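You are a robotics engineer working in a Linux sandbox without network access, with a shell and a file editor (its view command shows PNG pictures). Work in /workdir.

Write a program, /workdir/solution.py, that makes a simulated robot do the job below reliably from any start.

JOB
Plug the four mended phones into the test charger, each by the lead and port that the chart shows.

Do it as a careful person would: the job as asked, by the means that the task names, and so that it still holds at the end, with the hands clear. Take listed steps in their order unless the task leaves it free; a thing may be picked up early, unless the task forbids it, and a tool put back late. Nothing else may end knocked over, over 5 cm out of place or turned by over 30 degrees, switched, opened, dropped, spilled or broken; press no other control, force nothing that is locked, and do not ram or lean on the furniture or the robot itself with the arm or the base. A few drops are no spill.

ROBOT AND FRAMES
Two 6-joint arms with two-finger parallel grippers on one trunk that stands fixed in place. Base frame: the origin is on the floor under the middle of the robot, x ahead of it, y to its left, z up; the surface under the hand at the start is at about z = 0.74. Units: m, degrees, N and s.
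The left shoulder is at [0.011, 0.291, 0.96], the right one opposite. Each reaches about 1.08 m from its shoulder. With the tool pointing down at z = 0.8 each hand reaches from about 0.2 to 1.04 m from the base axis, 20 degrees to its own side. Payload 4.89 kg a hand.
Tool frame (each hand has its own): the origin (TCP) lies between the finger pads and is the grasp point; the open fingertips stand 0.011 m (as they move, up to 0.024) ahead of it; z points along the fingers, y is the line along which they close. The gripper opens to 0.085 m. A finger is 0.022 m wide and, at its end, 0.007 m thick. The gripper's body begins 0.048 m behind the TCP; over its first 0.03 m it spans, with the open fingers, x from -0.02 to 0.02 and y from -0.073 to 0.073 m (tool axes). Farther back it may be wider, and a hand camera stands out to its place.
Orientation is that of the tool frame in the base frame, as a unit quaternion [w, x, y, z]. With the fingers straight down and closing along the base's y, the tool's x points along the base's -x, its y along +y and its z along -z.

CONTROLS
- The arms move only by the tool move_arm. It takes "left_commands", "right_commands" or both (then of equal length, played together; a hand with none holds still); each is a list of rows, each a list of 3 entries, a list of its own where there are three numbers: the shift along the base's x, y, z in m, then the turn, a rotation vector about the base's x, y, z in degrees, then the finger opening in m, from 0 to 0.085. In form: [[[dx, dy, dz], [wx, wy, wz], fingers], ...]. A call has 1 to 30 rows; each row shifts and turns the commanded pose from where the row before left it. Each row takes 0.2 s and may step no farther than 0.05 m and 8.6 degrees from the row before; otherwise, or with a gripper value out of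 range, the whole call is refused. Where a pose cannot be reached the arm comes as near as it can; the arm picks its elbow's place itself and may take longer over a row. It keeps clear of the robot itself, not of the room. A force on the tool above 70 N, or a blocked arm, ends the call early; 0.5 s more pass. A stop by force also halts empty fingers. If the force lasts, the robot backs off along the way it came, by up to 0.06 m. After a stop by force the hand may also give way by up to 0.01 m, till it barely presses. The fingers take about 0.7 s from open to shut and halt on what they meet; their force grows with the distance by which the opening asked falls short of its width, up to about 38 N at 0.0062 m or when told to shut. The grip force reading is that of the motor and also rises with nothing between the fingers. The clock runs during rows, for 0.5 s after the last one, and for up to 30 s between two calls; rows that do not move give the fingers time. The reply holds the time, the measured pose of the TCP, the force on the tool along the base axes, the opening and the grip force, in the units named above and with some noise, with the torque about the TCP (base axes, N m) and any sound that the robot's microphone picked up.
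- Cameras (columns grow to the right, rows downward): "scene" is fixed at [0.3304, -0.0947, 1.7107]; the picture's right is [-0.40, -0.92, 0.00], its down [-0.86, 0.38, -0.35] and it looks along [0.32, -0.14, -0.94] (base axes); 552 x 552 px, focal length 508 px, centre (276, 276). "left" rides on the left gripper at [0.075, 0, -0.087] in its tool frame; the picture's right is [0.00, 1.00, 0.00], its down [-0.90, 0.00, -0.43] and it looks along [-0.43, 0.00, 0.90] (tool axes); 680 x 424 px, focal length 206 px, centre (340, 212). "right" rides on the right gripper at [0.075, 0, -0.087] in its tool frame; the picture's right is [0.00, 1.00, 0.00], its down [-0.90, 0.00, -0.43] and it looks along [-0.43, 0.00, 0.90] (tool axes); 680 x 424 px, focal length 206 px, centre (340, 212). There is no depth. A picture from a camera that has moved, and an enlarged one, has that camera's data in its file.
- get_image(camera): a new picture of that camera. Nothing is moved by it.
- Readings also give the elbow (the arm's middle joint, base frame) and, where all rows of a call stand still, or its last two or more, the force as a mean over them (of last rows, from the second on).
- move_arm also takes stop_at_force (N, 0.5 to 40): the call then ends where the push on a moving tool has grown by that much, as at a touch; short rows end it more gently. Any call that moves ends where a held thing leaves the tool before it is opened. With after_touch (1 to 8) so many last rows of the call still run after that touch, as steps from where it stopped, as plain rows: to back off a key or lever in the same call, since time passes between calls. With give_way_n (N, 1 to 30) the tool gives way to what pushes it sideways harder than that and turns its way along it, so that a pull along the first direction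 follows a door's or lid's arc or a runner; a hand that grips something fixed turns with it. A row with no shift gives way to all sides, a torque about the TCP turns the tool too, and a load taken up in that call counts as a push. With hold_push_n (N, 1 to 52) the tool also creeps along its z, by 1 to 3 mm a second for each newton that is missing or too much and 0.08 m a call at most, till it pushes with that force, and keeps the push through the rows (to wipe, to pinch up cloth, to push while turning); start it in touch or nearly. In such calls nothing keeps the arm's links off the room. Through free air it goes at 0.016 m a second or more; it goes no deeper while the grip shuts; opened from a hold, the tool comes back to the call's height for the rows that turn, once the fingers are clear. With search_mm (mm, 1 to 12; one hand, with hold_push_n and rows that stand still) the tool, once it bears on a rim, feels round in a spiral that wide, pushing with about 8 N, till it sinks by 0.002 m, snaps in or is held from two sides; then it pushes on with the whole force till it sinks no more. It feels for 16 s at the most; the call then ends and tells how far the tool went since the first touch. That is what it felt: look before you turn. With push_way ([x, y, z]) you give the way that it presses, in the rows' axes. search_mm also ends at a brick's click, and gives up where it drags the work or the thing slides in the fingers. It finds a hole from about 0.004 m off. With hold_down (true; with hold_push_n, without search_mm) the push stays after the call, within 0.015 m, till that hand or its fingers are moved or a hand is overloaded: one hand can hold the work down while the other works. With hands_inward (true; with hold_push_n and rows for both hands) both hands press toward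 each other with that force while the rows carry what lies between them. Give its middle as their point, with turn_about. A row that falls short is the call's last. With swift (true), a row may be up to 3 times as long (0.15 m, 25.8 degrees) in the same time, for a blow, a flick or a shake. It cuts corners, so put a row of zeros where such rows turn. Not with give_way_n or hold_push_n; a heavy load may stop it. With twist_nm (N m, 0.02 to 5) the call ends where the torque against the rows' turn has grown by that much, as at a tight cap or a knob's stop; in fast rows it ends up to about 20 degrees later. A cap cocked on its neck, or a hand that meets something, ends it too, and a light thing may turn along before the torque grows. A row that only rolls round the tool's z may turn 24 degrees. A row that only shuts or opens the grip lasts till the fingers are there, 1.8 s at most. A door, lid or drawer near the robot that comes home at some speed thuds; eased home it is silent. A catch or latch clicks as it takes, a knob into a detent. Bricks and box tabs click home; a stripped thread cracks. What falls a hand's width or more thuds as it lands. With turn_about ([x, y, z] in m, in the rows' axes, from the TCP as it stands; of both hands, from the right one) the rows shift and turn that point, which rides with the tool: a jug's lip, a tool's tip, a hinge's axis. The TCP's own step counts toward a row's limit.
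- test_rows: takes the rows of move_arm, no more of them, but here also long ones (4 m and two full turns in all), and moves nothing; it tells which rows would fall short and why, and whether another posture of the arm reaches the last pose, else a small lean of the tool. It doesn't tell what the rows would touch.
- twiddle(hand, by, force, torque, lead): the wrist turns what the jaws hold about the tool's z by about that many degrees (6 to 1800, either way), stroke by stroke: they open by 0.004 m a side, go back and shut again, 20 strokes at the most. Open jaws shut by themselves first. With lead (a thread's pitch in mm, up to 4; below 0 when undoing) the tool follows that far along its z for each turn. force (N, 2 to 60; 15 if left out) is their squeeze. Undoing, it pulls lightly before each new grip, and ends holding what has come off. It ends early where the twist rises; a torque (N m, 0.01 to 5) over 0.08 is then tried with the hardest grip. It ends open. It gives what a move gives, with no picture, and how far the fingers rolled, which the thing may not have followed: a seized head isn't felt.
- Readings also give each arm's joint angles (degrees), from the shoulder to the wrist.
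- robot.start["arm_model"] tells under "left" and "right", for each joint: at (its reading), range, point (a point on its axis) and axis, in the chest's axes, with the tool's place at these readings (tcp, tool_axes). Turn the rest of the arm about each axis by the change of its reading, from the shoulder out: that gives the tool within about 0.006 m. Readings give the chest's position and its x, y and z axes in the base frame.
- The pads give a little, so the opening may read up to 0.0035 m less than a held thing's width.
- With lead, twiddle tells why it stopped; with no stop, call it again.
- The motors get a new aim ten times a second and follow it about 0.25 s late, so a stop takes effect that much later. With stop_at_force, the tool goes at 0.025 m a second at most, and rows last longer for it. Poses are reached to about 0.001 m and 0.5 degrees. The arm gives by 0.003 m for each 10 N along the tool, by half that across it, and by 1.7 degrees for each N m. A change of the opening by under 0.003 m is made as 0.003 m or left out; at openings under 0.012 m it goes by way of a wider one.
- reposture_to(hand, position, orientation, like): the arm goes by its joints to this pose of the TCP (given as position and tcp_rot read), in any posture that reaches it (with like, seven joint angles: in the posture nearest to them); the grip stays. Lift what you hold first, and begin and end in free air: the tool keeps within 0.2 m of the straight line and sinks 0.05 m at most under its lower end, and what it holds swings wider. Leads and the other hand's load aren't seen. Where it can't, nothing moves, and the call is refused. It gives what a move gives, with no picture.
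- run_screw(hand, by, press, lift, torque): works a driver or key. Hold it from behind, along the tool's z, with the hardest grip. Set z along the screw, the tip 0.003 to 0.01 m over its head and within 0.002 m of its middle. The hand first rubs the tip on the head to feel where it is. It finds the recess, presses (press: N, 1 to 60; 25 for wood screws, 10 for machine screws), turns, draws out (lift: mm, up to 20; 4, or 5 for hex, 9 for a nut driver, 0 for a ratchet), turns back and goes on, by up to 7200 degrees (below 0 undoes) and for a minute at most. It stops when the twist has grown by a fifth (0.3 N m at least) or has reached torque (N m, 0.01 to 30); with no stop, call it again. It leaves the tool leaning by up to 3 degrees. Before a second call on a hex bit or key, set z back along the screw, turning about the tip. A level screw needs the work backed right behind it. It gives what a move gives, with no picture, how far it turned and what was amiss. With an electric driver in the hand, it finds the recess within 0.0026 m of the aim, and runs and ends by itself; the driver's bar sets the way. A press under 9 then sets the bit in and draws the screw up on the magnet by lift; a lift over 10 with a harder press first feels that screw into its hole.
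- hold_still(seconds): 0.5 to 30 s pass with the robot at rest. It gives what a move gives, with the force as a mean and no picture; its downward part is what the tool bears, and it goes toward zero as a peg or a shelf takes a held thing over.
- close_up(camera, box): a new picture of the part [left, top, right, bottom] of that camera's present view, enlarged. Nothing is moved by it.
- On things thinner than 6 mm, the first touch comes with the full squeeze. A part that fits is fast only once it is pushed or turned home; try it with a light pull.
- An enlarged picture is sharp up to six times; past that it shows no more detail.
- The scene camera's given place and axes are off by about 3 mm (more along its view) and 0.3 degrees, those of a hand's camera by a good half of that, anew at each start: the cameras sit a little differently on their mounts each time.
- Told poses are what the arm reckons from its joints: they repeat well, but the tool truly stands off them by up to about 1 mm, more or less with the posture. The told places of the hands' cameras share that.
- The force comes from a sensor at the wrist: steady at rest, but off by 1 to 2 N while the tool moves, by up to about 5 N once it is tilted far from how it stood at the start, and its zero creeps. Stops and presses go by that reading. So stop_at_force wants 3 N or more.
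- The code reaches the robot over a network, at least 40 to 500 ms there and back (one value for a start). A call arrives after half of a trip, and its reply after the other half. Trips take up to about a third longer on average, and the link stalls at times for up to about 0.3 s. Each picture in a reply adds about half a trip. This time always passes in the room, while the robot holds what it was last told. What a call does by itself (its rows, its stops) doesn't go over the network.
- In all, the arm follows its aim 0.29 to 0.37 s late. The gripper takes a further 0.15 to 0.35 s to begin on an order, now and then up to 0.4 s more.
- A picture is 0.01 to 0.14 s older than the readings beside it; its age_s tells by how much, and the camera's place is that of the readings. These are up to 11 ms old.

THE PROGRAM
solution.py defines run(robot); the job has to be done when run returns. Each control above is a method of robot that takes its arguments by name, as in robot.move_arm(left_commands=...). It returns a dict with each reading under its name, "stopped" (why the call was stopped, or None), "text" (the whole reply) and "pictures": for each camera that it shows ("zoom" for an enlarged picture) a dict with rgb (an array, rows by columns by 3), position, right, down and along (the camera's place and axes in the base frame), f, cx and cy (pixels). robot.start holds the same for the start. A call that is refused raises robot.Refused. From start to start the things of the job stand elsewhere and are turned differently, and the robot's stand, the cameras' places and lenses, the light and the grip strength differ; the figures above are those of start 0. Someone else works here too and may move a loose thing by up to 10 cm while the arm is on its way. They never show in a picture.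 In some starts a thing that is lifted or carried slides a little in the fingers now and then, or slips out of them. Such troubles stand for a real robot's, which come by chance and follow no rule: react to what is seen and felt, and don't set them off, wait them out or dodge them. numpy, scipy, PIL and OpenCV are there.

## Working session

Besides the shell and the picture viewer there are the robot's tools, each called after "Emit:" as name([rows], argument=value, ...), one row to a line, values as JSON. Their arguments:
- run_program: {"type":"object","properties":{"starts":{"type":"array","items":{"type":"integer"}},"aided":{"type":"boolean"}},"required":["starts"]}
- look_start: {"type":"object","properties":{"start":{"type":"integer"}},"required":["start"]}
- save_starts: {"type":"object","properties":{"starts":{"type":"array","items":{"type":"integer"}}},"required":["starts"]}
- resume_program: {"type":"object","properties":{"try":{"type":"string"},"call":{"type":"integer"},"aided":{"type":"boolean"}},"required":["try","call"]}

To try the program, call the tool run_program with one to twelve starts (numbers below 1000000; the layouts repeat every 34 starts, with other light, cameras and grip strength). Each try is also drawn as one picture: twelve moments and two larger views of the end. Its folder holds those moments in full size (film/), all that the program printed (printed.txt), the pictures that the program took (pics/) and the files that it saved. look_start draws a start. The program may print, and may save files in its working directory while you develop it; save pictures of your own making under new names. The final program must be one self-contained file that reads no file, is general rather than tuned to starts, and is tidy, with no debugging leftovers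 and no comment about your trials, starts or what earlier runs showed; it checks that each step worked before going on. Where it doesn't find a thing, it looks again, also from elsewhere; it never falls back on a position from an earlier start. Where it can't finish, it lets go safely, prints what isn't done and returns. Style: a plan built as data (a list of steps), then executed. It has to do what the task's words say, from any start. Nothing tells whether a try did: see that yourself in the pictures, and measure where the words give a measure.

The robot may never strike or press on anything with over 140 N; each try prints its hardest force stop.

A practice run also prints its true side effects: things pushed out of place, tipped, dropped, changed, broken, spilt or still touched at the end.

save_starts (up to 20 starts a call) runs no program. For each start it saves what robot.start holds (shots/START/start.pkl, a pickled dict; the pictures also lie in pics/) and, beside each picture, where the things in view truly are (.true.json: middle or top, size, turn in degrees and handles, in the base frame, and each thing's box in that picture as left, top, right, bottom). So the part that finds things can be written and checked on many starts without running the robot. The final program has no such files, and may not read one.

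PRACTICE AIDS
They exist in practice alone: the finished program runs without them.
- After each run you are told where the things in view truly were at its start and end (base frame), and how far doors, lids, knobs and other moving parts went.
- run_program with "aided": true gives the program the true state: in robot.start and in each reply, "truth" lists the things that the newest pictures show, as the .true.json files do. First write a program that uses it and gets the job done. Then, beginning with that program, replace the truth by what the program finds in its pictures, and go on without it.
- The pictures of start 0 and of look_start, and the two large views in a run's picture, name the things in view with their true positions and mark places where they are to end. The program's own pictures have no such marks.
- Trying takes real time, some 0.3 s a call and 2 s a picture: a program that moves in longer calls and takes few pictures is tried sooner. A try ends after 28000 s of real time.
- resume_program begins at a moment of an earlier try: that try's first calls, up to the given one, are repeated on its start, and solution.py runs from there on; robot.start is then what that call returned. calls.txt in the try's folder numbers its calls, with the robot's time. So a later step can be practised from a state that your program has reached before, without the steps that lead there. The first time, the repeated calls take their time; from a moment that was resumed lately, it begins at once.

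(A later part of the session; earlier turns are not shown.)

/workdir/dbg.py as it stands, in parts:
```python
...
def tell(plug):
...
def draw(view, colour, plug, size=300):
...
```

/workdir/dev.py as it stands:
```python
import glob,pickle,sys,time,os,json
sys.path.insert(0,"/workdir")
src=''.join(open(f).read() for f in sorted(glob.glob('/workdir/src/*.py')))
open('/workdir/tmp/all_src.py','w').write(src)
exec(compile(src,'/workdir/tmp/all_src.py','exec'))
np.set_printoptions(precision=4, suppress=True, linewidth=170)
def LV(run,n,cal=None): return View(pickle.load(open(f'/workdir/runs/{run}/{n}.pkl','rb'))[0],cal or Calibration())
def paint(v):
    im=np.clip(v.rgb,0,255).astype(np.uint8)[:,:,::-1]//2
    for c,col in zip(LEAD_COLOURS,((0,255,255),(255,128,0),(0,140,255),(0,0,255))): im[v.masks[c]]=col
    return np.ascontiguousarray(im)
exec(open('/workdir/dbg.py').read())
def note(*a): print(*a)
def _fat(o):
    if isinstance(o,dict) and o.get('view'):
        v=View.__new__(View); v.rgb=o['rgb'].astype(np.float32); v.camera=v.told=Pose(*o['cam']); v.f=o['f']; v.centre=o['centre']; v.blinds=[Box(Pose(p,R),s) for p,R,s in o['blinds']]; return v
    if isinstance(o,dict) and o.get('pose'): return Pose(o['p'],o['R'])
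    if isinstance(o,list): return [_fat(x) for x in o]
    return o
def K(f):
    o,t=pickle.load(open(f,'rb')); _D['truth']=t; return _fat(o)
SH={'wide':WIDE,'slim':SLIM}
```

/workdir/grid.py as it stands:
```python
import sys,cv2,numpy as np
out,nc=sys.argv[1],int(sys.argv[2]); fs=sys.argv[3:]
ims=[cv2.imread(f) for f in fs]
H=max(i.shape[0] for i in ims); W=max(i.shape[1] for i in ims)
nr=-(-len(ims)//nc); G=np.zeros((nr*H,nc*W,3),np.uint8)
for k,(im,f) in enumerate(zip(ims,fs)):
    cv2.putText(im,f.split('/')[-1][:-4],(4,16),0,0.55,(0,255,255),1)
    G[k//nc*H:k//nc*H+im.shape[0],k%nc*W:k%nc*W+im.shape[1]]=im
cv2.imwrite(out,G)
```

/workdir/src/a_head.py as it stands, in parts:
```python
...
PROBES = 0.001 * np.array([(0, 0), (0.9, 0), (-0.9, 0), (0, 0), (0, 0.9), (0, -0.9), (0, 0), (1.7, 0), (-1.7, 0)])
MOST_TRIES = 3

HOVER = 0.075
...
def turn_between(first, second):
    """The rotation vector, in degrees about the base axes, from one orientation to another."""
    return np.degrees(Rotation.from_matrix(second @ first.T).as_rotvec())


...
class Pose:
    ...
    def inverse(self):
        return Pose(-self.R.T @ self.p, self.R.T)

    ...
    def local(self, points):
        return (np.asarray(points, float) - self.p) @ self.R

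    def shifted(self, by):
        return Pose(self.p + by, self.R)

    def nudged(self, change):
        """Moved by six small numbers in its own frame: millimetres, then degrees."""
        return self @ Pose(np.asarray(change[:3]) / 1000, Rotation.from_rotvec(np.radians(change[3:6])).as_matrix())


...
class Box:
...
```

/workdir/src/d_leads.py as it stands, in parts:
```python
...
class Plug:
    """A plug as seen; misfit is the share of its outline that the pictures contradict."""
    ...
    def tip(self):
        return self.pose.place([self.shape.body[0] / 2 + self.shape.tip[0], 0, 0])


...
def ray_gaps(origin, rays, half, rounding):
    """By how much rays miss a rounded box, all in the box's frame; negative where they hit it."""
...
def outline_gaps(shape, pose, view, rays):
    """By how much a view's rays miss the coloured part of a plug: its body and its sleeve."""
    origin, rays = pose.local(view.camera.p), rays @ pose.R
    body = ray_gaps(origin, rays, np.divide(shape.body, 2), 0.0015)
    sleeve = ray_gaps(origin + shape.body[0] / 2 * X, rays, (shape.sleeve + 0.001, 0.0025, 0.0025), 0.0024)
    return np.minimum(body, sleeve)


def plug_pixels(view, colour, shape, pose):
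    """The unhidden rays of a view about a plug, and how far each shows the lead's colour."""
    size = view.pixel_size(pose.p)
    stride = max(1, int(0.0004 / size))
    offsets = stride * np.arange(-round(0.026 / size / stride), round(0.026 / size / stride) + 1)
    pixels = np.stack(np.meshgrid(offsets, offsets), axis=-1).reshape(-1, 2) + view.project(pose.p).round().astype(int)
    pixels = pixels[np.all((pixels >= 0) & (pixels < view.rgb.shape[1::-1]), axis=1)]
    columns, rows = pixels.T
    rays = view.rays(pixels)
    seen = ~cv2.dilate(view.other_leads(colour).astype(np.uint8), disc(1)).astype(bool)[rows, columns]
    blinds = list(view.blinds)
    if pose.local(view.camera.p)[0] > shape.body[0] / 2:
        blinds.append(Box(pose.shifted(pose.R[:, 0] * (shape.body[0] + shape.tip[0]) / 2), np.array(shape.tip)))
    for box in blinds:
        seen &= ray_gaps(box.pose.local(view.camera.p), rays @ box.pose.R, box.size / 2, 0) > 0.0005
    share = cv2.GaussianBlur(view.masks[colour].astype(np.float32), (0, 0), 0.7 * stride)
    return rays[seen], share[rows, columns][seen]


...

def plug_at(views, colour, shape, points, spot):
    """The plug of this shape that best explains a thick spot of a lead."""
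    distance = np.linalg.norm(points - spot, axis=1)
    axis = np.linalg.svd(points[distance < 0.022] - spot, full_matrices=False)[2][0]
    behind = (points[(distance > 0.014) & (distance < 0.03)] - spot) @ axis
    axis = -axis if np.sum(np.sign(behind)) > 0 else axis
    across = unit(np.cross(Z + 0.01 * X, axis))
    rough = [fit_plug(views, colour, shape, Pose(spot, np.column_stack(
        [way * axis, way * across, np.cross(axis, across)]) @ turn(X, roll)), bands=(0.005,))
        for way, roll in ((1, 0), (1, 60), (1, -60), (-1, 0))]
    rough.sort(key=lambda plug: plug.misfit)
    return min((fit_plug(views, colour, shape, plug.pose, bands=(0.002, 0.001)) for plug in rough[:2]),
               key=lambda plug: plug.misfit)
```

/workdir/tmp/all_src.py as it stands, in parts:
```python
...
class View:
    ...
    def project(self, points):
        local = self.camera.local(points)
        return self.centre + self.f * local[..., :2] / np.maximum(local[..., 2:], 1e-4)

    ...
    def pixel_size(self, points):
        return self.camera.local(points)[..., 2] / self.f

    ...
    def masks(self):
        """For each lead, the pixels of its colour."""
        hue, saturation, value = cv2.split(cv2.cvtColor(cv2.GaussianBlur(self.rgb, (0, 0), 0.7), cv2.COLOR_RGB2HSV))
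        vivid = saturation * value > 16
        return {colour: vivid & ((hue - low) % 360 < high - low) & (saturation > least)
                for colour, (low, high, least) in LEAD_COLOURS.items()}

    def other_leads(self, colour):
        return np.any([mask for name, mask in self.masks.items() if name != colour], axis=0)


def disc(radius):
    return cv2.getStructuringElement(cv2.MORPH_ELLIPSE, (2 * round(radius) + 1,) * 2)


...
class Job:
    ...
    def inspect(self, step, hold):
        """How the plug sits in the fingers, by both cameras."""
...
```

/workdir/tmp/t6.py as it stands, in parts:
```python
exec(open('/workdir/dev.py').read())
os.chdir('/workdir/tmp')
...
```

View /workdir/runs/013_start0/film.png

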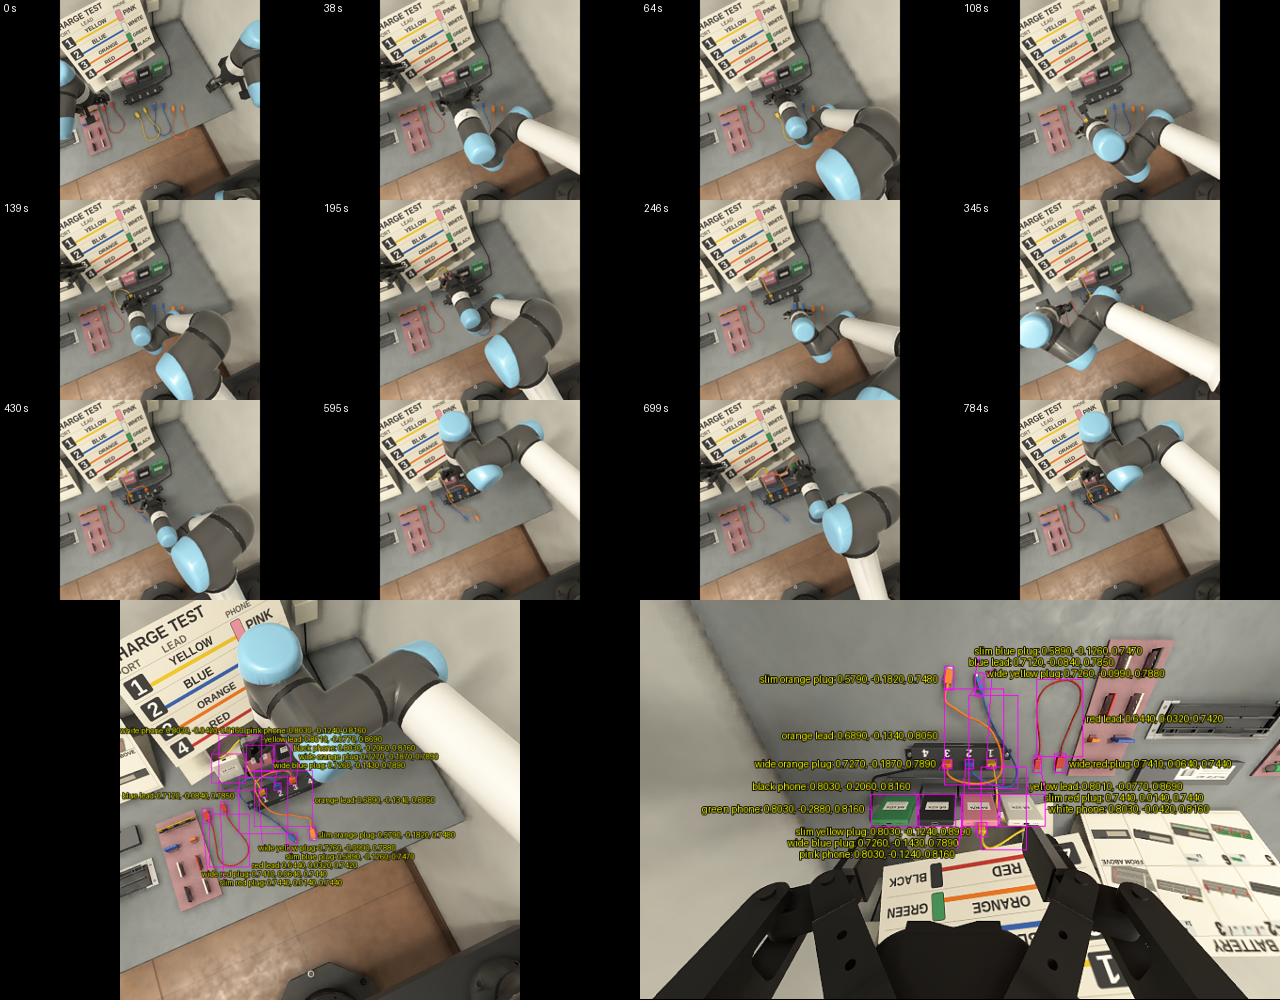

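```bash
cd /workdir/runs/013_start0 && python3 ../../grid.py ../../tmp/g.png 3 s005* s013* s021* s033* s039* s041* s043* s045* s047* s058* s060* s062*; grep -v kept ../013_start1/log.txt | tail -n +23 | cut -c1-190 | sed 's/stopped in row.*//' 
```

```text
burdens [('yellow', (0, True, 0)), ('blue', (0, True, 0)), ('orange', (0, True, 1)), ('red', (0, True, 2))]
STEP the yellow lead into port 1 0 (72.7, 4, 48)
  spot [ 0.7163 -0.0722  0.7451] 0.11 0.4 wide p[ 0.717  -0.0722  0.7455] head -4 pitch -1 roll 5 | wide yellow plug err [-0.  -0.3  0.5]
  spot [ 0.712  -0.1219  0.7445] 0.2 0.12 wide p[ 0.7124 -0.1217  0.7438] head -6 pitch 1 roll 52 | slim yellow plug err [ 0.4  0.2 -0.2]
  spot [0.843  0.1016 0.7575] 0.49 0.47 wide p[0.8443 0.1118 0.7559] head -83 pitch -16 roll 61 | wide red plug err [106.4  95.9  11.7]
  spot [ 0.7018 -0.0711  0.7463] 0.13 0.37 wide p[ 0.717  -0.0722  0.7455] head -4 pitch -1 roll 9 | wide yellow plug err [-0.  -0.3  0.5]
  grasp (np.float64(2.7), 0.024)
  hover 0.09 wide p[ 0.7172 -0.0724  0.7458] head -5 pitch -2 roll 5 | wide yellow plug err [ 0.2 -0.5  0.8]
  closed 0.0177 [ 0.2741  0.9748 -1.1094]
  inspect 0.07 [0.481  0.431  0.1861] [-0.6 -2.4 -3.3] wide p[ 0.8259 -0.098   0.8236] head -17 pitch -88 roll 1 | wide yellow plug err [-0.1 -0.1 -0.4]
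  arm snap 
  push 20 [ 9.9748  0.1583 -0.1027] [1.7, 1.4, 1.3] 0.0172
  seated 0.06 [ 0.1066  0.1016 -0.0087]
burdens [('yellow', (0, False, 0)), ('blue', (0, True, 0)), ('orange', (0, True, 0)), ('red', (0, True, 2))]
STEP the yellow lead into the pink phone 0 (147.2, 11, 79)
  spot [ 0.7047 -0.0854  0.7464] 0.08 1.0 slim p[ 0.7043 -0.086   0.7466] head -120 pitch -3 roll 9 | slim yellow plug err [-0.3  0.7  0.6]
  spot [0.843  0.1013 0.7578] 0.49 1.0 slim p[0.8433 0.1096 0.7581] head -84 pitch -15 roll 62 | wide red plug err [105.2  95.3  14.3]
  grasp (np.float64(2.3), 0.025)
  hover 0.09 slim p[ 0.7043 -0.0861  0.7466] head -120 pitch -3 roll 10 | slim yellow plug err [-0.3  0.6  0.6]
  arm None 
  closed 0.0133 [ 0.5041 -0.3601  0.0104]
  inspect 0.15 [-0.406   0.0041  1.5827] [-1.1  1.6 -1.1] slim p[ 0.9038 -0.1241  0.9299] head -142 pitch -88 roll 1 | slim yellow plug err [-0.2 -0.1  0.7]
  arm None 
  push 20 [ 1.8852 -0.3633 -0.5248] [1.5, 2.8, 0.8] 0.0133
  arm None 
  push 20 [2.2395 0.0843 0.7937] [0.5, 2.3, 0.8] 0.0133
  arm None 
  push 20 [ 2.709  -0.1173 -1.3238] [1.4, 2.9, 0.3] 0.0133
  inspect 0.16 [ 0.3875  0.3011 -0.5201] [ 0.8 -1.6 -1.2] slim p[ 0.9029 -0.1236  0.9283] head 35 pitch -89 roll 1 | slim yellow plug err [-0.1  0.4  0.1]
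  arm snap 
  push 20 [ 6.3116  0.2862 -0.7506] [0.8, 2.8, 0.5] 0.0133
  seated 0.15 [-0.5686  0.2311 -0.4324]
burdens [('blue', (0, True, 0)), ('orange', (0, True, 0)), ('red', (0, True, 1))]
STEP the blue lead into port 2 0 (244.2, 16, 130)
  spot [ 0.7582 -0.1736  0.7444] 0.07 0.32 wide p[ 0.7586 -0.1739  0.7446] head -6 pitch 1 roll 4 | wide blue plug err [-0.4  0.   0.6]
  spot [ 0.7534 -0.2236  0.744 ] 0.24 0.08 wide p[ 0.7533 -0.2233  0.7435] head -6 pitch 1 roll 57 | slim blue plug err [ 0.3  0.6 -0.5]
  grasp (np.float64(3.1), 0.029)
  hover 0.07 wide p[ 0.7586 -0.1741  0.7448] head -6 pitch 1 roll 2 | wide blue plug err [-0.4 -0.2  0.8]
  closed 0.0172 [-0.1696 -0.6013 -1.3342]
  inspect 0.1 [ 0.1205  0.5585 -0.707 ] [-0.9  1.1 -8.5] wide p[ 0.8253 -0.1423  0.8239] head -143 pitch -89 roll 1 | wide blue plug err [-0.7  0.6 -0.1]
  inspect 0.06 [ 0.3652 -0.6354  0.3959] [-0.4 -2.2  4.6] wide p[ 0.8257 -0.1437  0.8243] head -12 pitch -88 roll 1 | wide blue plug err [-1.2 -0.7 -0.7]
  inspect 0.1 [-0.2806  0.6755  0.0291] [ 0.7  1.2 -1.3] wide p[ 0.8255 -0.1422  0.8237] head 153 pitch -89 roll 0 | wide blue plug err [-0.6  0.8 -0.3]
  arm None 
  push 20 [ 3.86    0.5894 -0.7649] [-1.9, 1.7, 0.9] 0.0172
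  arm snap 
  push 32 [10.293   0.0529 -0.1826] [-2.3, 2.3, 1.8] 0.0172
  seated 0.08 [ 0.0419  0.0909 -0.3434]
burdens [('blue', (0, False, 0)), ('orange', (0, True, 0)), ('red', (0, True, 1))]
STEP the blue lead into the white phone 0 (325.3, 20, 168)
  spot [ 0.6937 -0.1328  0.7469] 0.19 1.0 slim p[ 0.6938 -0.1321  0.7484] head -153 pitch 6 roll 46 | slim blue plug err [0.4 1.2 2.3]
  grasp None
  TROUBLE the plug cannot be taken as it lies
burdens [('blue', (0, False, 0)), ('orange', (0, True, 0)), ('red', (0, True, 1))]
STEP the blue lead into the white phone 1 (337.4, 21, 176)
  spot [ 0.6943 -0.1322  0.748 ] 0.1 1.0 slim p[ 0.6933 -0.1327  0.7466] head -151 pitch -1 roll 87 | slim blue plug err [-0.   0.7  0.6]
  grasp None
  TROUBLE the plug cannot be taken as it lies
burdens [('blue', (0, False, 0)), ('orange', (0, True, 0)), ('red', (0, True, 2))]
STEP the blue lead into the white phone 2 (348.8, 22, 184)
  spot [ 0.6933 -0.1324  0.747 ] 0.09 1.0 slim p[ 0.6935 -0.1325  0.7466] head -151 pitch -0 roll 89 | slim blue plug err [0.1 0.9 0.6]
  grasp None
  TROUBLE the plug cannot be taken as it lies
burdens [('orange', (0, True, 0)), ('red', (0, True, 2))]
STEP the orange lead into port 3 0 (360.6, 24, 192)
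  spot [ 0.7689 -0.3482  0.7434] 0.08 0.32 wide p[ 0.7696 -0.3478  0.7439] head 12 pitch 2 roll 6 | wide orange plug err [-0.4  0.4 -0. ]
  spot [ 0.7796 -0.3969  0.7429] 0.18 0.11 wide p[ 0.779  -0.397   0.7429] head 12 pitch 3 roll 59 | slim orange plug err [ 0.   0.2 -1. ]
  spot [0.7853 0.1095 0.7569] 0.37 0.33 wide p[0.7851 0.114  0.7588] head -119 pitch 66 roll 21 | wide red plug err [46.8 98.7 15.7]
  grasp (np.float64(6.0), 0.024)
  hover 0.06 wide p[ 0.77   -0.3476  0.7441] head 11 pitch 0 roll 5 | wide orange plug err [-0.   0.6  0.1]
  arm None 
  closed 0.0177 [-0.9554 -0.49   -1.0072]
  inspect 0.17 [-0.1816  1.2866  0.272 ] [ 3.4 -4.9 23.5] wide p[ 0.8255 -0.1851  0.8244] head 46 pitch -84 roll 2 | wide orange plug err [ 0.5  1.  -0.6]
  inspect 0.24 [ 0.1612 -1.1799  1.7666] [-1.9 -4.3 -6.5] wide p[ 0.8276 -0.1881  0.8237] head -25 pitch -85 roll 1 | wide orange plug err [ 2.6 -1.1 -0.3]
  inspect 0.23 [-0.0578  0.5089 -0.5029] [ 0.4  2.  -5.3] wide p[ 0.8253 -0.1868  0.8243] head 169 pitch -88 roll 0 | wide orange plug err [ 2.3 -0.8 -0.7]
  arm None 
  push 20 [0.8351 0.1705 0.3268] [1.1, 1.6, 1.1] 0.0177
  arm None 
  push 20 [1.0522 0.2185 0.9553] [1.3, 1.6, 0.7] 0.0172
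  arm None 
  push 20 [ 1.1038  0.5248 -0.81  ] [1.6, 1.7, 1.3] 0.0172
  inspect 0.2 [-0.5618  0.2507 -1.6964] [ -1.2   5.2 -20.6] wide p[ 0.8239 -0.1868  0.8234] head 179 pitch -84 roll 2 | wide orange plug err [ 0.8  0.2 -0.6]
  inspect 0.16 [ 0.3021 -0.1421 -0.2619] [ 0.7 -0.7 30.2] wide p[ 0.8247 -0.1865  0.8239] head 67 pitch -89 roll 1 | wide orange plug err [ 0.7  0.5 -0.1]
  inspect 0.24 [ 0.3785 -0.9481  1.7712] [-1.6 -2.6 -6. ] wide p[ 0.8278 -0.1878  0.8244] head -35 pitch -87 roll 2 | wide orange plug err [ 2.8 -0.9 -0.6]
  arm None 
  push 20 [ 1.2475 -0.152  -0.3956] [2.5, 0.6, 2.5] 0.0172
  arm None 
  push 20 [ 1.1672  0.8365 -0.1122] [2.3, 1.7, 1.6] 0.0172
  arm None 
  push 20 [ 1.5243 -1.2778  0.1461] [2.0, 1.6, 1.3] 0.0172
  inspect 0.22 [-0.4339  0.7665 -1.6924] [ -0.2   4.4 -10.4] wide p[ 0.824  -0.1861  0.8235] head 178 pitch -85 roll 1 | wide orange plug err [ 0.9 -0.1 -0.5]
  inspect 0.18 [ 0.154  -0.0047  0.2751] [ 0.2 -1.8 13.7] wide p[ 0.8259 -0.1865  0.8246] head 15 pitch -88 roll 0 | wide orange plug err [ 0.9  0.5 -0.4]
  inspect 0.25 [-0.1284  0.2316 -0.2833] [ -0.1   2.5 -13.2] wide p[ 0.8255 -0.1869  0.8235] head 174 pitch -87 roll 0 | wide orange plug err [ 1.5  0.1 -0.5]
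  arm None 
  push 20 [ 0.724  -0.3448 -0.1515] [-0.8, 2.2, 1.9] 0.0172
  arm snap 
  push 20 [9.8181 0.464  1.7093] [3.1, 2.1, -3.8] 0.0172
  seated 0.12 [-0.1291 -0.0699  0.4254]
burdens [('orange', (0, False, 0)), ('red', (0, True, 2))]
STEP the orange lead into the green phone 0 (526.7, 46, 276)
  spot [ 0.6659 -0.2594  0.7438] 0.07 1.0 slim p[ 0.6626 -0.2622  0.744 ] head -138 pitch 1 roll 7 | slim orange plug err [ 0.1  0.3 -0. ]
  grasp (np.float64(4.4), 0.025)
  hover 0.08 slim p[ 0.6626 -0.2625  0.7436] head -137 pitch -0 roll 1 | slim orange plug err [ 0.2  0.  -0.4]
  closed 0.0133 [ 0.1927  0.7511 -0.6006]
  inspect 0.2 [0.6924 1.3821 0.3374] [ 1.4  3.9 -3.8] slim p[ 0.9021 -0.2869  0.9293] head 155 pitch -86 roll 1 | slim orange plug err [0.2 0.1 0. ]
  inspect 0.19 [-0.053  -0.5647  0.0294] [ 0.2 -1.9  3.1] slim p[ 0.9028 -0.2879  0.9294] head -3 pitch -88 roll 0 | slim orange plug err [0.8 0.1 0.2]
  arm None 
  push 20 [2.2822 0.0238 0.0439] [0.8, 2.8, 1.2] 0.0133
  arm None 
  push 20 [2.6397 0.1343 1.0021] [0.7, 2.6, 0.5] 0.0133
  arm None 
  push 20 [ 0.044  -0.1017 -0.9983] [0.7, 2.5, -0.8] 0.0133
  inspect 0.19 [-0.4062  0.1908  0.4303] [-0.1 -0.   3.5] slim p[ 0.9024 -0.2877  0.9284] head -163 pitch -89 roll 0 | slim orange plug err [0.4 0.3 0.1]
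  arm snap 
  push 20 [6.3191 0.4307 0.7078] [1.2, 3.1, 1.4] 0.0133
  seated 0.17 [-0.0406 -0.1725  0.7404]
burdens [('red', (0, True, 2))]
STEP the red lead into port 4 0 (619.5, 54, 322)
  TROUBLE a pose is out of reach
burdens [('red', (0, True, 1))]
STEP the red lead into port 4 1 (621.4, 54, 324)
  spot [0.7359 0.0151 0.7446] 0.07 0.3 wide p[0.7365 0.0153 0.7446] head 20 pitch 0 roll 6 | wide red plug err [-0.5  0.6  0.6]
  spot [ 0.7546 -0.0319  0.7443] 0.22 0.08 wide p[ 0.7544 -0.0317  0.7438] head 20 pitch 4 roll 60 | slim red plug err [ 0.4  0.6 -0.2]
  grasp None
  TROUBLE the plug cannot be taken as it lies
burdens [('red', (0, True, 1))]
STEP the red lead into port 4 2 (634.5, 56, 332)
  TROUBLE a pose is out of reach
burdens []
```

View /workdir/tmp/g.png

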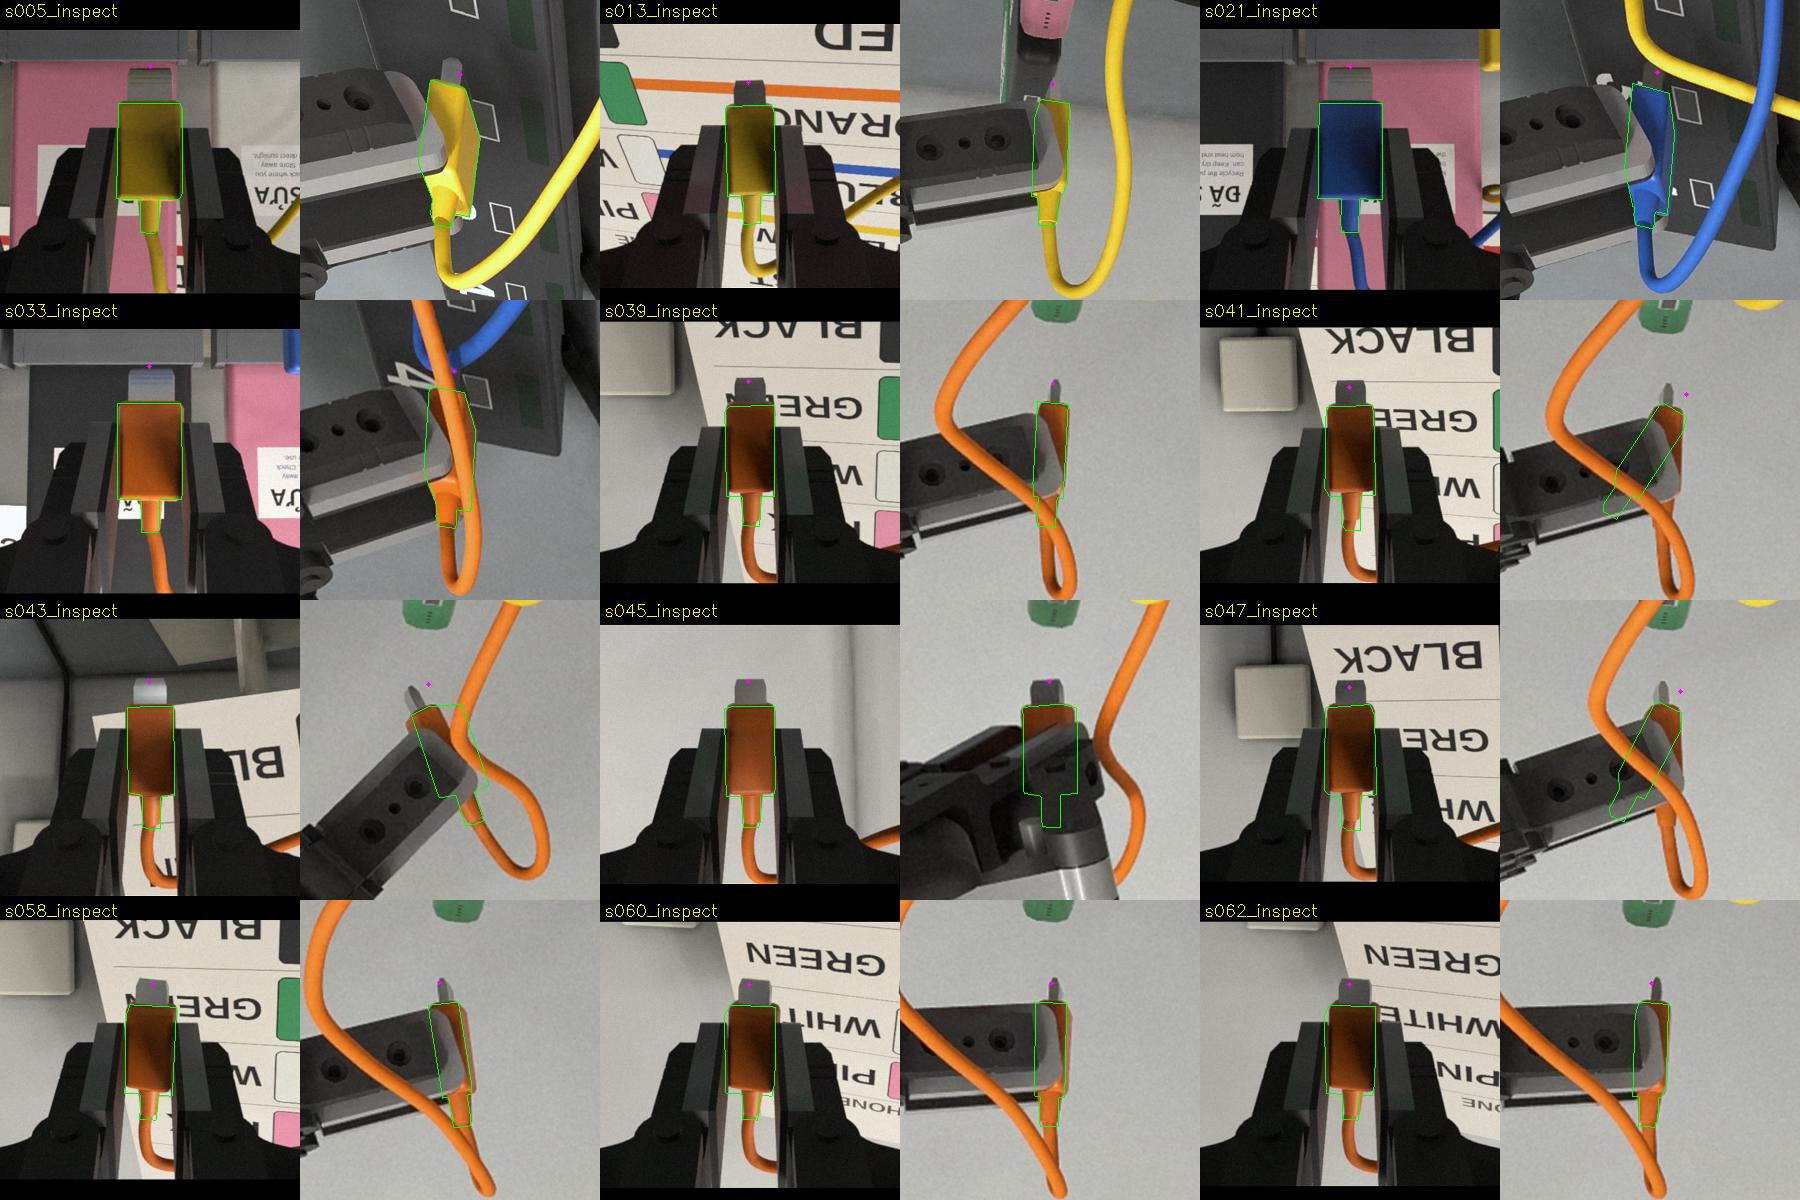

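```bash
cd /workdir && python3 - <<'EOF'
s=open('src/d_leads.py').read()
a=s.index('def plug_pixels'); b=s.index('def plug_at')
s=s[:a]+'''def plug_pixels(view, colour, shape, pose, stray):
    """A view's rays about a plug, and how far each shows the lead's colour.

    Left out are hidden rays, and those of a cord that runs on farther than stray from the plug.
    """
    size = view.pixel_size(pose.p)
    stride = max(1, int(0.0004 / size))
    offsets = stride * np.arange(-round(0.028 / size / stride), round(0.028 / size / stride) + 1)
    pixels = np.stack(np.meshgrid(offsets, offsets), axis=-1) + view.project(pose.p).round().astype(int)
    within = np.clip(pixels, 0, np.array(view.rgb.shape[1::-1]) - 1)
    columns, rows = within[..., 0], within[..., 1]
    rays = view.rays(pixels.reshape(-1, 2))
    share = cv2.GaussianBlur(view.masks[colour].astype(np.float32), (0, 0), 0.7 * stride)[rows, columns]
    cord = (share > 0.5) & (outline_gaps(shape, pose, view, rays).reshape(share.shape) > stray)
    cord = ndimage.distance_transform_edt(~cord) * size * stride < stray + 0.001 if cord.any() else cord
    others = cv2.dilate(view.other_leads(colour).astype(np.uint8), disc(1))[rows, columns] > 0
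    seen = (np.all(within == pixels, axis=-1) & ~others & ~(cord & (share > 0.1))).ravel()
    blinds = list(view.blinds)
    if pose.local(view.camera.p)[0] > shape.body[0] / 2:
        blinds.append(Box(pose.shifted(pose.R[:, 0] * (shape.body[0] + shape.tip[0]) / 2), np.array(shape.tip)))
    for box in blinds:
        seen &= ray_gaps(box.pose.local(view.camera.p), rays @ box.pose.R, box.size / 2, 0) > 0.0005
    return rays[seen], share.ravel()[seen]


def outline_misfit(views, colour, shape, pose):
    """The share of a plug's outline that each view contradicts; nan where it is hidden."""
    shares = []
    for view in views:
        rays, share = plug_pixels(view, colour, shape, pose, stray=np.inf)
        gaps = outline_gaps(shape, pose, view, rays)
        inside, near = gaps < 0, gaps < 0.0025
        shares.append(np.sum((inside != (share > 0.5)) & near) / inside.sum() if inside.sum() > 40 else np.nan)
    return np.array(shares)


def fit_plug(views, colour, shape, guess, bands=(0.005, 0.002, 0.001), freedom=LOOSE):
    """Move a plug from a guessed pose till its outline agrees with all views."""
    change = np.zeros(6)
    for band in bands:
        pose, samples = guess.nudged(change), []
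        for view in views:
            rays, share = plug_pixels(view, colour, shape, pose, stray=band + 0.0007)
            near = np.flatnonzero(np.abs(outline_gaps(shape, pose, view, rays)) < band + view.pixel_size(pose.p))
            near = near[::1 + len(near) // 1200]
            samples.append((view, rays[near], share[near], max(band / 6, 0.5 * view.pixel_size(pose.p))))

        def misses(change):
            moved = guess.nudged(change)
            return np.concatenate([change / freedom, *(
                expit(-outline_gaps(shape, moved, view, rays) / soft) - share for view, rays, share, soft in samples)])

        change = least_squares(misses, change, x_scale=np.minimum(freedom, 5), max_nfev=15, ftol=1e-4).x
    pose = guess.nudged(change)
    misfits = outline_misfit(views, colour, shape, pose)
    return Plug(shape, pose, float(np.nanmean(misfits)) if np.isfinite(misfits).any() else 1.0)


'''+s[b:]
open('src/d_leads.py','w').write(s)
s=open('src/a_head.py').read()
s=s.replace("MOST_TRIES = 3\n","""# How freely a fit may move a plug (see Pose.nudged): one that lies, and one between the fingers.
LOOSE = np.array([4, 4, 4, 15, 15, 15])
HELD = np.array([2, 1, 0.7, 0.01, 1.5, 0.3])
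MOST_TRIES = 3
""")
open('src/a_head.py','w').write(s)
EOF
cat > tmp/t8.py <<'EOF'
exec(open('/workdir/dev.py').read())
ims=[]
for run in sys.argv[1:]:
  first=None
  for f in sorted(glob.glob(f'runs/{run}/k*.pkl')):
    if 'survey' in f: first=None; continue
    col,sh,views,guess,tool=K(f); sh=SH[sh]
    if first is None: first=tool.inverse()@guess; print('--',col,sh.name)
    g=tool@first
    p=fit_plug(views,col,sh,g,freedom=HELD); pr=fit_plug(views[:1],col,sh,g,freedom=HELD)
    print(f[-16:-12],'both',(1000*g.local(p.pose.p)).round(1),'pitch',round(turn_between(g.R,p.pose.R)@g.R[:,1],1),outline_misfit(views,col,sh,p.pose).round(2),'| right',(1000*g.local(pr.pose.p)).round(1),round(turn_between(g.R,pr.pose.R)@g.R[:,1],1),tell(p).split('err')[1])
    im=draw(views[1],col,p,220); cv2.putText(im,f[-16:-12],(2,14),0,.5,(0,0,255)); ims.append(im)
ims+=[ims[0]*0]*(-len(ims)%8)
cv2.imwrite('tmp/g.png',np.vstack([np.hstack(ims[i:i+8]) for i in range(0,len(ims),8)]))
EOF
timeout 500 python3 tmp/t8.py 013_start0 013_start1
```

```text
-- yellow wide
k004 both [ 1.6 -0.1 -0.1] pitch -2.8 [0.06 0.12] | right [ 1.6 -0.2 -0.6] -0.6  [-0.5 -0.2 -0.6]
k006 both [ 1.6 -0.5  0.2] pitch -2.7 [0.05 0.15] | right [ 1.6 -0.7 -0.7] -0.4  [-0.3  0.1 -0.7]
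-- yellow slim
k012 both [ 0.1 -0.5  0.2] pitch -0.3 [0.09 0.18] | right [-0.4 -0.4  1.5] 0.7  [-0.7  0.6 -0.7]
-- blue wide
k020 both [ 1.2  0.7 -1.3] pitch -0.9 [0.08 0.1 ] | right [ 1.4  0.9 -0.1] -0.2  [-1.1  0.5 -1.1]
-- orange wide
k032 both [ 1.3 -0.2 -0.4] pitch -0.4 [0.06 0.26] | right [ 1.5 -0.   0.2] -0.4  [-1.4  0.5 -1.4]
-- orange slim
k038 both [ 0.1 -0.1 -1.2] pitch -0.2 [0.08 0.29] | right [-0.1 -0.1  1.6] 0.6  [-1.2 -0.  -0.9]
k040 both [ 0.  -0.6 -1.5] pitch -0.1 [0.08 0.35] | right [-0.3 -0.6  1.7] 0.6  [-0.7  0.   0.1]
k042 both [ 0.4 -0.5 -1.1] pitch -1.5 [0.08 0.65] | right [ 0.  -0.5  1.5] 0.0  [-1.   0.1 -0.8]
k044 both [ 0.3 -0.8  0.4] pitch 1.1 [0.06 0.22] | right [ 0.1 -0.7  1.7] 0.3  [ 0.3 -0.6 -0.7]
k046 both [ 0.2 -0.4 -1.5] pitch 0.0 [0.08 0.45] | right [-0.1 -0.4  1.7] 0.4  [-0.8  0.   0.1]
k048 both [ 0.4 -0.7 -0.8] pitch -2.8 [0.1  0.48] | right [ 0.  -0.7  1.5] 0.2  [-0.2  0.3 -0.6]
k050 both [ 0.5 -0.  -1.8] pitch -0.3 [0.07 0.42] | right [ 0.  -0.   1.3] -0.3  [-1.4  0.6 -0.5]
-- orange slim
k057 both [-0.4  0.5 -2.9] pitch 11.3 [0.11 0.56] | right [-0.5  0.3  1.9] 1.1  [-1.9  0.5  0. ]
k059 both [-0.1 -0.4 -2.7] pitch 12.1 [0.11 0.38] | right [-0.7 -0.1  2.7] 1.0  [-1.5  0.3 -0.6]
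k061 both [-0.2 -0.2 -2.4] pitch 11.3 [0.13 0.43] | right [-0.8  0.   2.7] 1.1  [-1.4  0.2 -1.1]
k063 both [-0.8 -0.7 -1.5] pitch 7.2 [0.12 0.32] | right [-1.2 -0.5  2.6] 1.5  [-1.6 -0.6 -0.9]
-- yellow wide
k004 both [0.6 0.5 0. ] pitch -2.4 [0.05 0.11] | right [ 0.7  0.5 -0.7] -0.4  [-0.2  0.1 -0.5]
-- yellow slim
k010 both [-0.1  0.1  1.6] pitch 1.2 [0.08 0.24] | right [0.  0.1 1.3] -0.3  [-0.2  0.   0.4]
k012 both [0.3 0.3 1.2] pitch -0.0 [0.08 0.22] | right [0.2 0.4 1.6] 0.3  [ 0.1  0.5 -0.3]
-- blue wide
k018 both [ 0.   0.8 -1.2] pitch 2.0 [0.06 0.19] | right [ 0.4  0.8 -0.2] -0.2  [-1.2  0.9  0. ]
k020 both [ 0.5  0.  -0.6] pitch -0.9 [0.06 0.08] | right [ 0.6  0.2 -0.2] -0.2  [-1.4 -0.5 -0.8]
k022 both [ 0.3  0.6 -0.7] pitch 0.3 [0.07 0.17] | right [ 0.5  0.7 -0. ] 0.1  [-0.9  0.8 -0.3]
-- orange wide
k034 both [-0.2  0.7  0.7] pitch -6.4 [0.09 0.31] | right [-0.1  0.7 -0.5] -0.1  [ 1.   0.4 -0.6]
k036 both [-0.2  0.3  1.3] pitch -6.4 [0.1  0.41] | right [ 0.2  0.4 -0.7] -0.6  [ 1.4 -1.3 -0.1]
k038 both [-0.1  0.7  1. ] pitch -5.7 [0.1  0.37] | right [ 0.2  0.8 -0.6] -0.1  [ 1.3 -1.2 -0.5]
k040 both [-0.5  0.7  1. ] pitch -3.2 [0.09 0.39] | right [-0.3  0.8 -0.9] -0.2  [ 1.7 -0.5 -0.7]
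k042 both [-0.1  0.5  0. ] pitch -4.3 [0.09 0.29] | right [-0.1  0.4 -0.7] -0.2  [ 1.2 -0.  -0.1]
k044 both [0.1 0.3 0.7] pitch -3.3 [0.08 0.41] | right [ 0.5  0.4 -0.7] -0.4  [ 1.6 -1.  -0.5]
k046 both [-0.1  0.8 -0.6] pitch -1.1 [0.07 0.37] | right [ 0.   0.8 -0.8] -0.3  [ 0.3 -0.3 -0.4]
k048 both [-0.   0.7  0.9] pitch -4.7 [0.07 0.4 ] | right [ 0.1  0.7 -0.7] -0.3  [ 1.7 -0.1 -0.3]
k050 both [-0.1  0.9 -0.6] pitch 0.0 [0.07 0.43] | right [ 0.   1.  -0.7] -0.2  [ 0.9 -0.1 -0.4]
-- orange slim
k056 both [1.2 1.3 0.5] pitch 2.4 [0.1 0.3] | right [0.1 1.3 2. ] 0.9  [ 0.3  0.1 -0.5]
k058 both [1.2 0.8 0.2] pitch 2.2 [0.08 0.28] | right [0.2 0.8 2.1] 1.4  [ 0.6  0.  -0.4]
k060 both [0.9 0.9 0.5] pitch 2.1 [0.08 0.26] | right [-0.   0.9  2.1] 1.0  [ 0.1  0.2 -0.5]
```

View /workdir/tmp/g.png

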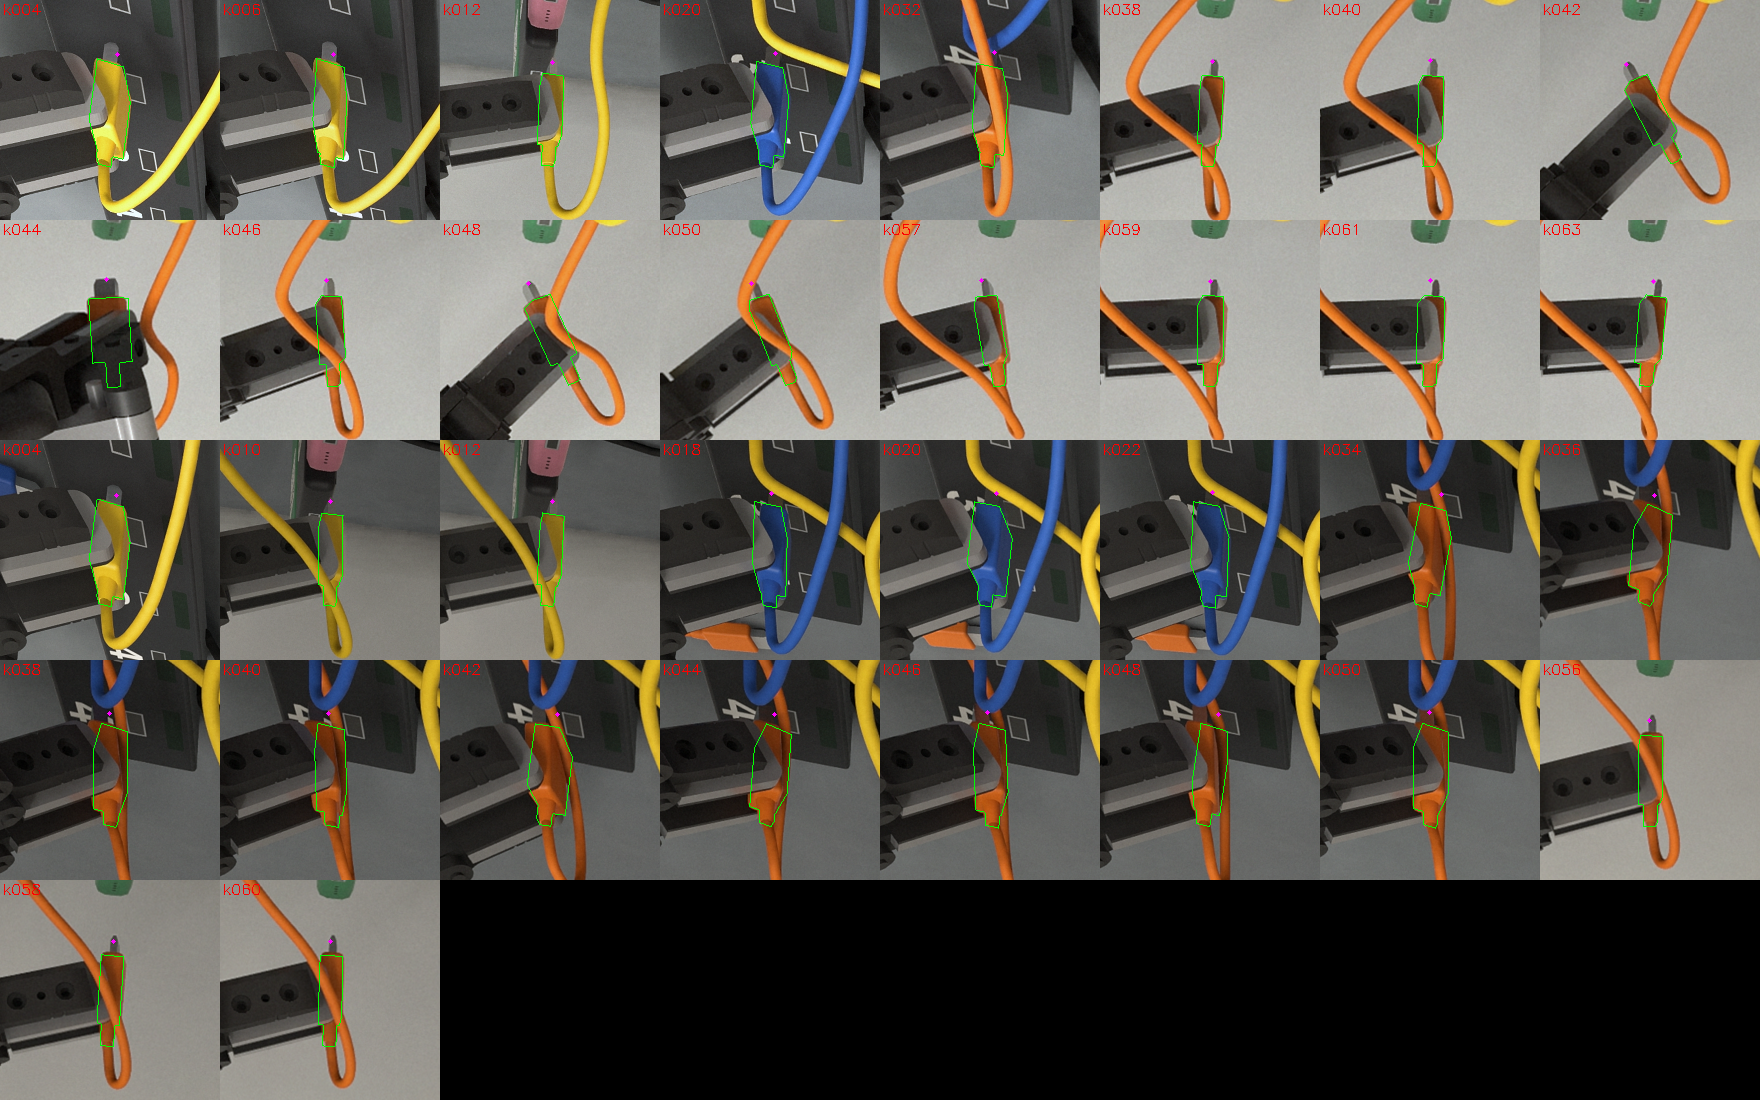

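```bash
cd /workdir && cat > tmp/t9.py <<'EOF'
exec(open('/workdir/dev.py').read())
for f in sorted(glob.glob('runs/013_start0/k0[345]*inspect.pkl')):
    col,sh,views,guess,tool=K(f); c=tool.inverse()@views[0].camera
    print(f[-16:-12],(1000*c.p).round(2),turn_between(np.eye(3),c.R).round(2))
ims=[]
for f in ('runs/013_start0/k004_inspect.pkl','runs/013_start0/k012_inspect.pkl'):
    col,sh,views,guess,tool=K(f); p=fit_plug(views,col,SH[sh],guess,freedom=HELD)
    row=[]
    for v in views:
        im=draw(v,col,p,900)[130:770,230:670]; row.append(im)
    ims.append(np.hstack(row))
cv2.imwrite('tmp/g.png',np.hstack(ims))
t=json.load(open('shots/0/pics/000_scene.true.json'))
for x in (t if isinstance(t,list) else t['things']):
    if 'yellow' in x['name'] or 'contact' in x['name'] or 'sensor' in x['name']: print(x)
EOF
timeout 500 python3 tmp/t9.py
```

```text
k032 [ 74.81   1.79 -88.96] [-20.29 -20.05  88.25]
k038 [ 74.62   2.   -88.31] [-20.2  -20.05  88.29]
k040 [ 74.67   1.55 -88.69] [-20.23 -20.05  88.27]
k042 [ 75.18   1.68 -88.41] [-20.36 -20.17  88.33]
k044 [ 74.89   1.3  -88.41] [-20.24 -20.05  88.24]
k046 [ 74.7    1.82 -88.76] [-20.17 -20.05  88.31]
k048 [ 74.84   1.24 -88.35] [-20.38 -20.05  88.24]
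k050 [ 74.69   1.98 -88.97] [-20.19 -19.97  88.35]
k057 [ 74.75   1.93 -88.78] [-20.21 -20.05  88.33]
k059 [ 74.71   1.41 -88.81] [-20.25 -19.91  88.32]
{'name': 'yellow lead', 'centre': [0.534, -0.126, 0.743], 'corners': [[0.478, -0.101, 0.742], [0.493, -0.163, 0.746], [0.618, -0.14, 0.744], [0.607, -0.094, 0.745]], 'top_z': 0.746, 'box': [218, 313, 276, 388]}
{'name': 'wide yellow plug', 'centre': [0.627, -0.091, 0.744], 'size': [0.017, 0.009, 0.043], 'yaw': -80.0, 'tilt': 90, 'foot_top_z': [0.74, 0.749], 'box': [206, 308, 221, 327]}
{'name': 'slim yellow plug', 'centre': [0.636, -0.139, 0.744], 'size': [0.013, 0.008, 0.038], 'yaw': -86.0, 'tilt': 90, 'foot_top_z': [0.74, 0.748], 'box': [229, 296, 240, 313]}
{'name': 'plus contact', 'centre': [0.622, 0.121, 0.755], 'size': [0.004, 0.04, 0.018], 'yaw': -90.0, 'tilt': 0, 'foot_top_z': [0.746, 0.764], 'box': [103, 352, 114, 373]}
{'name': 'heat sensor', 'centre': [0.686, 0.115, 0.755], 'size': [0.016, 0.006, 0.018], 'yaw': -90.0, 'tilt': 0, 'foot_top_z': [0.746, 0.764], 'box': [98, 327, 107, 334]}
{'name': 'bridge contact', 'centre': [0.556, 0.121, 0.755], 'size': [0.004, 0.04, 0.018], 'yaw': -90.0, 'tilt': 0, 'foot_top_z': [0.746, 0.764], 'box': [113, 384, 124, 407]}
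```

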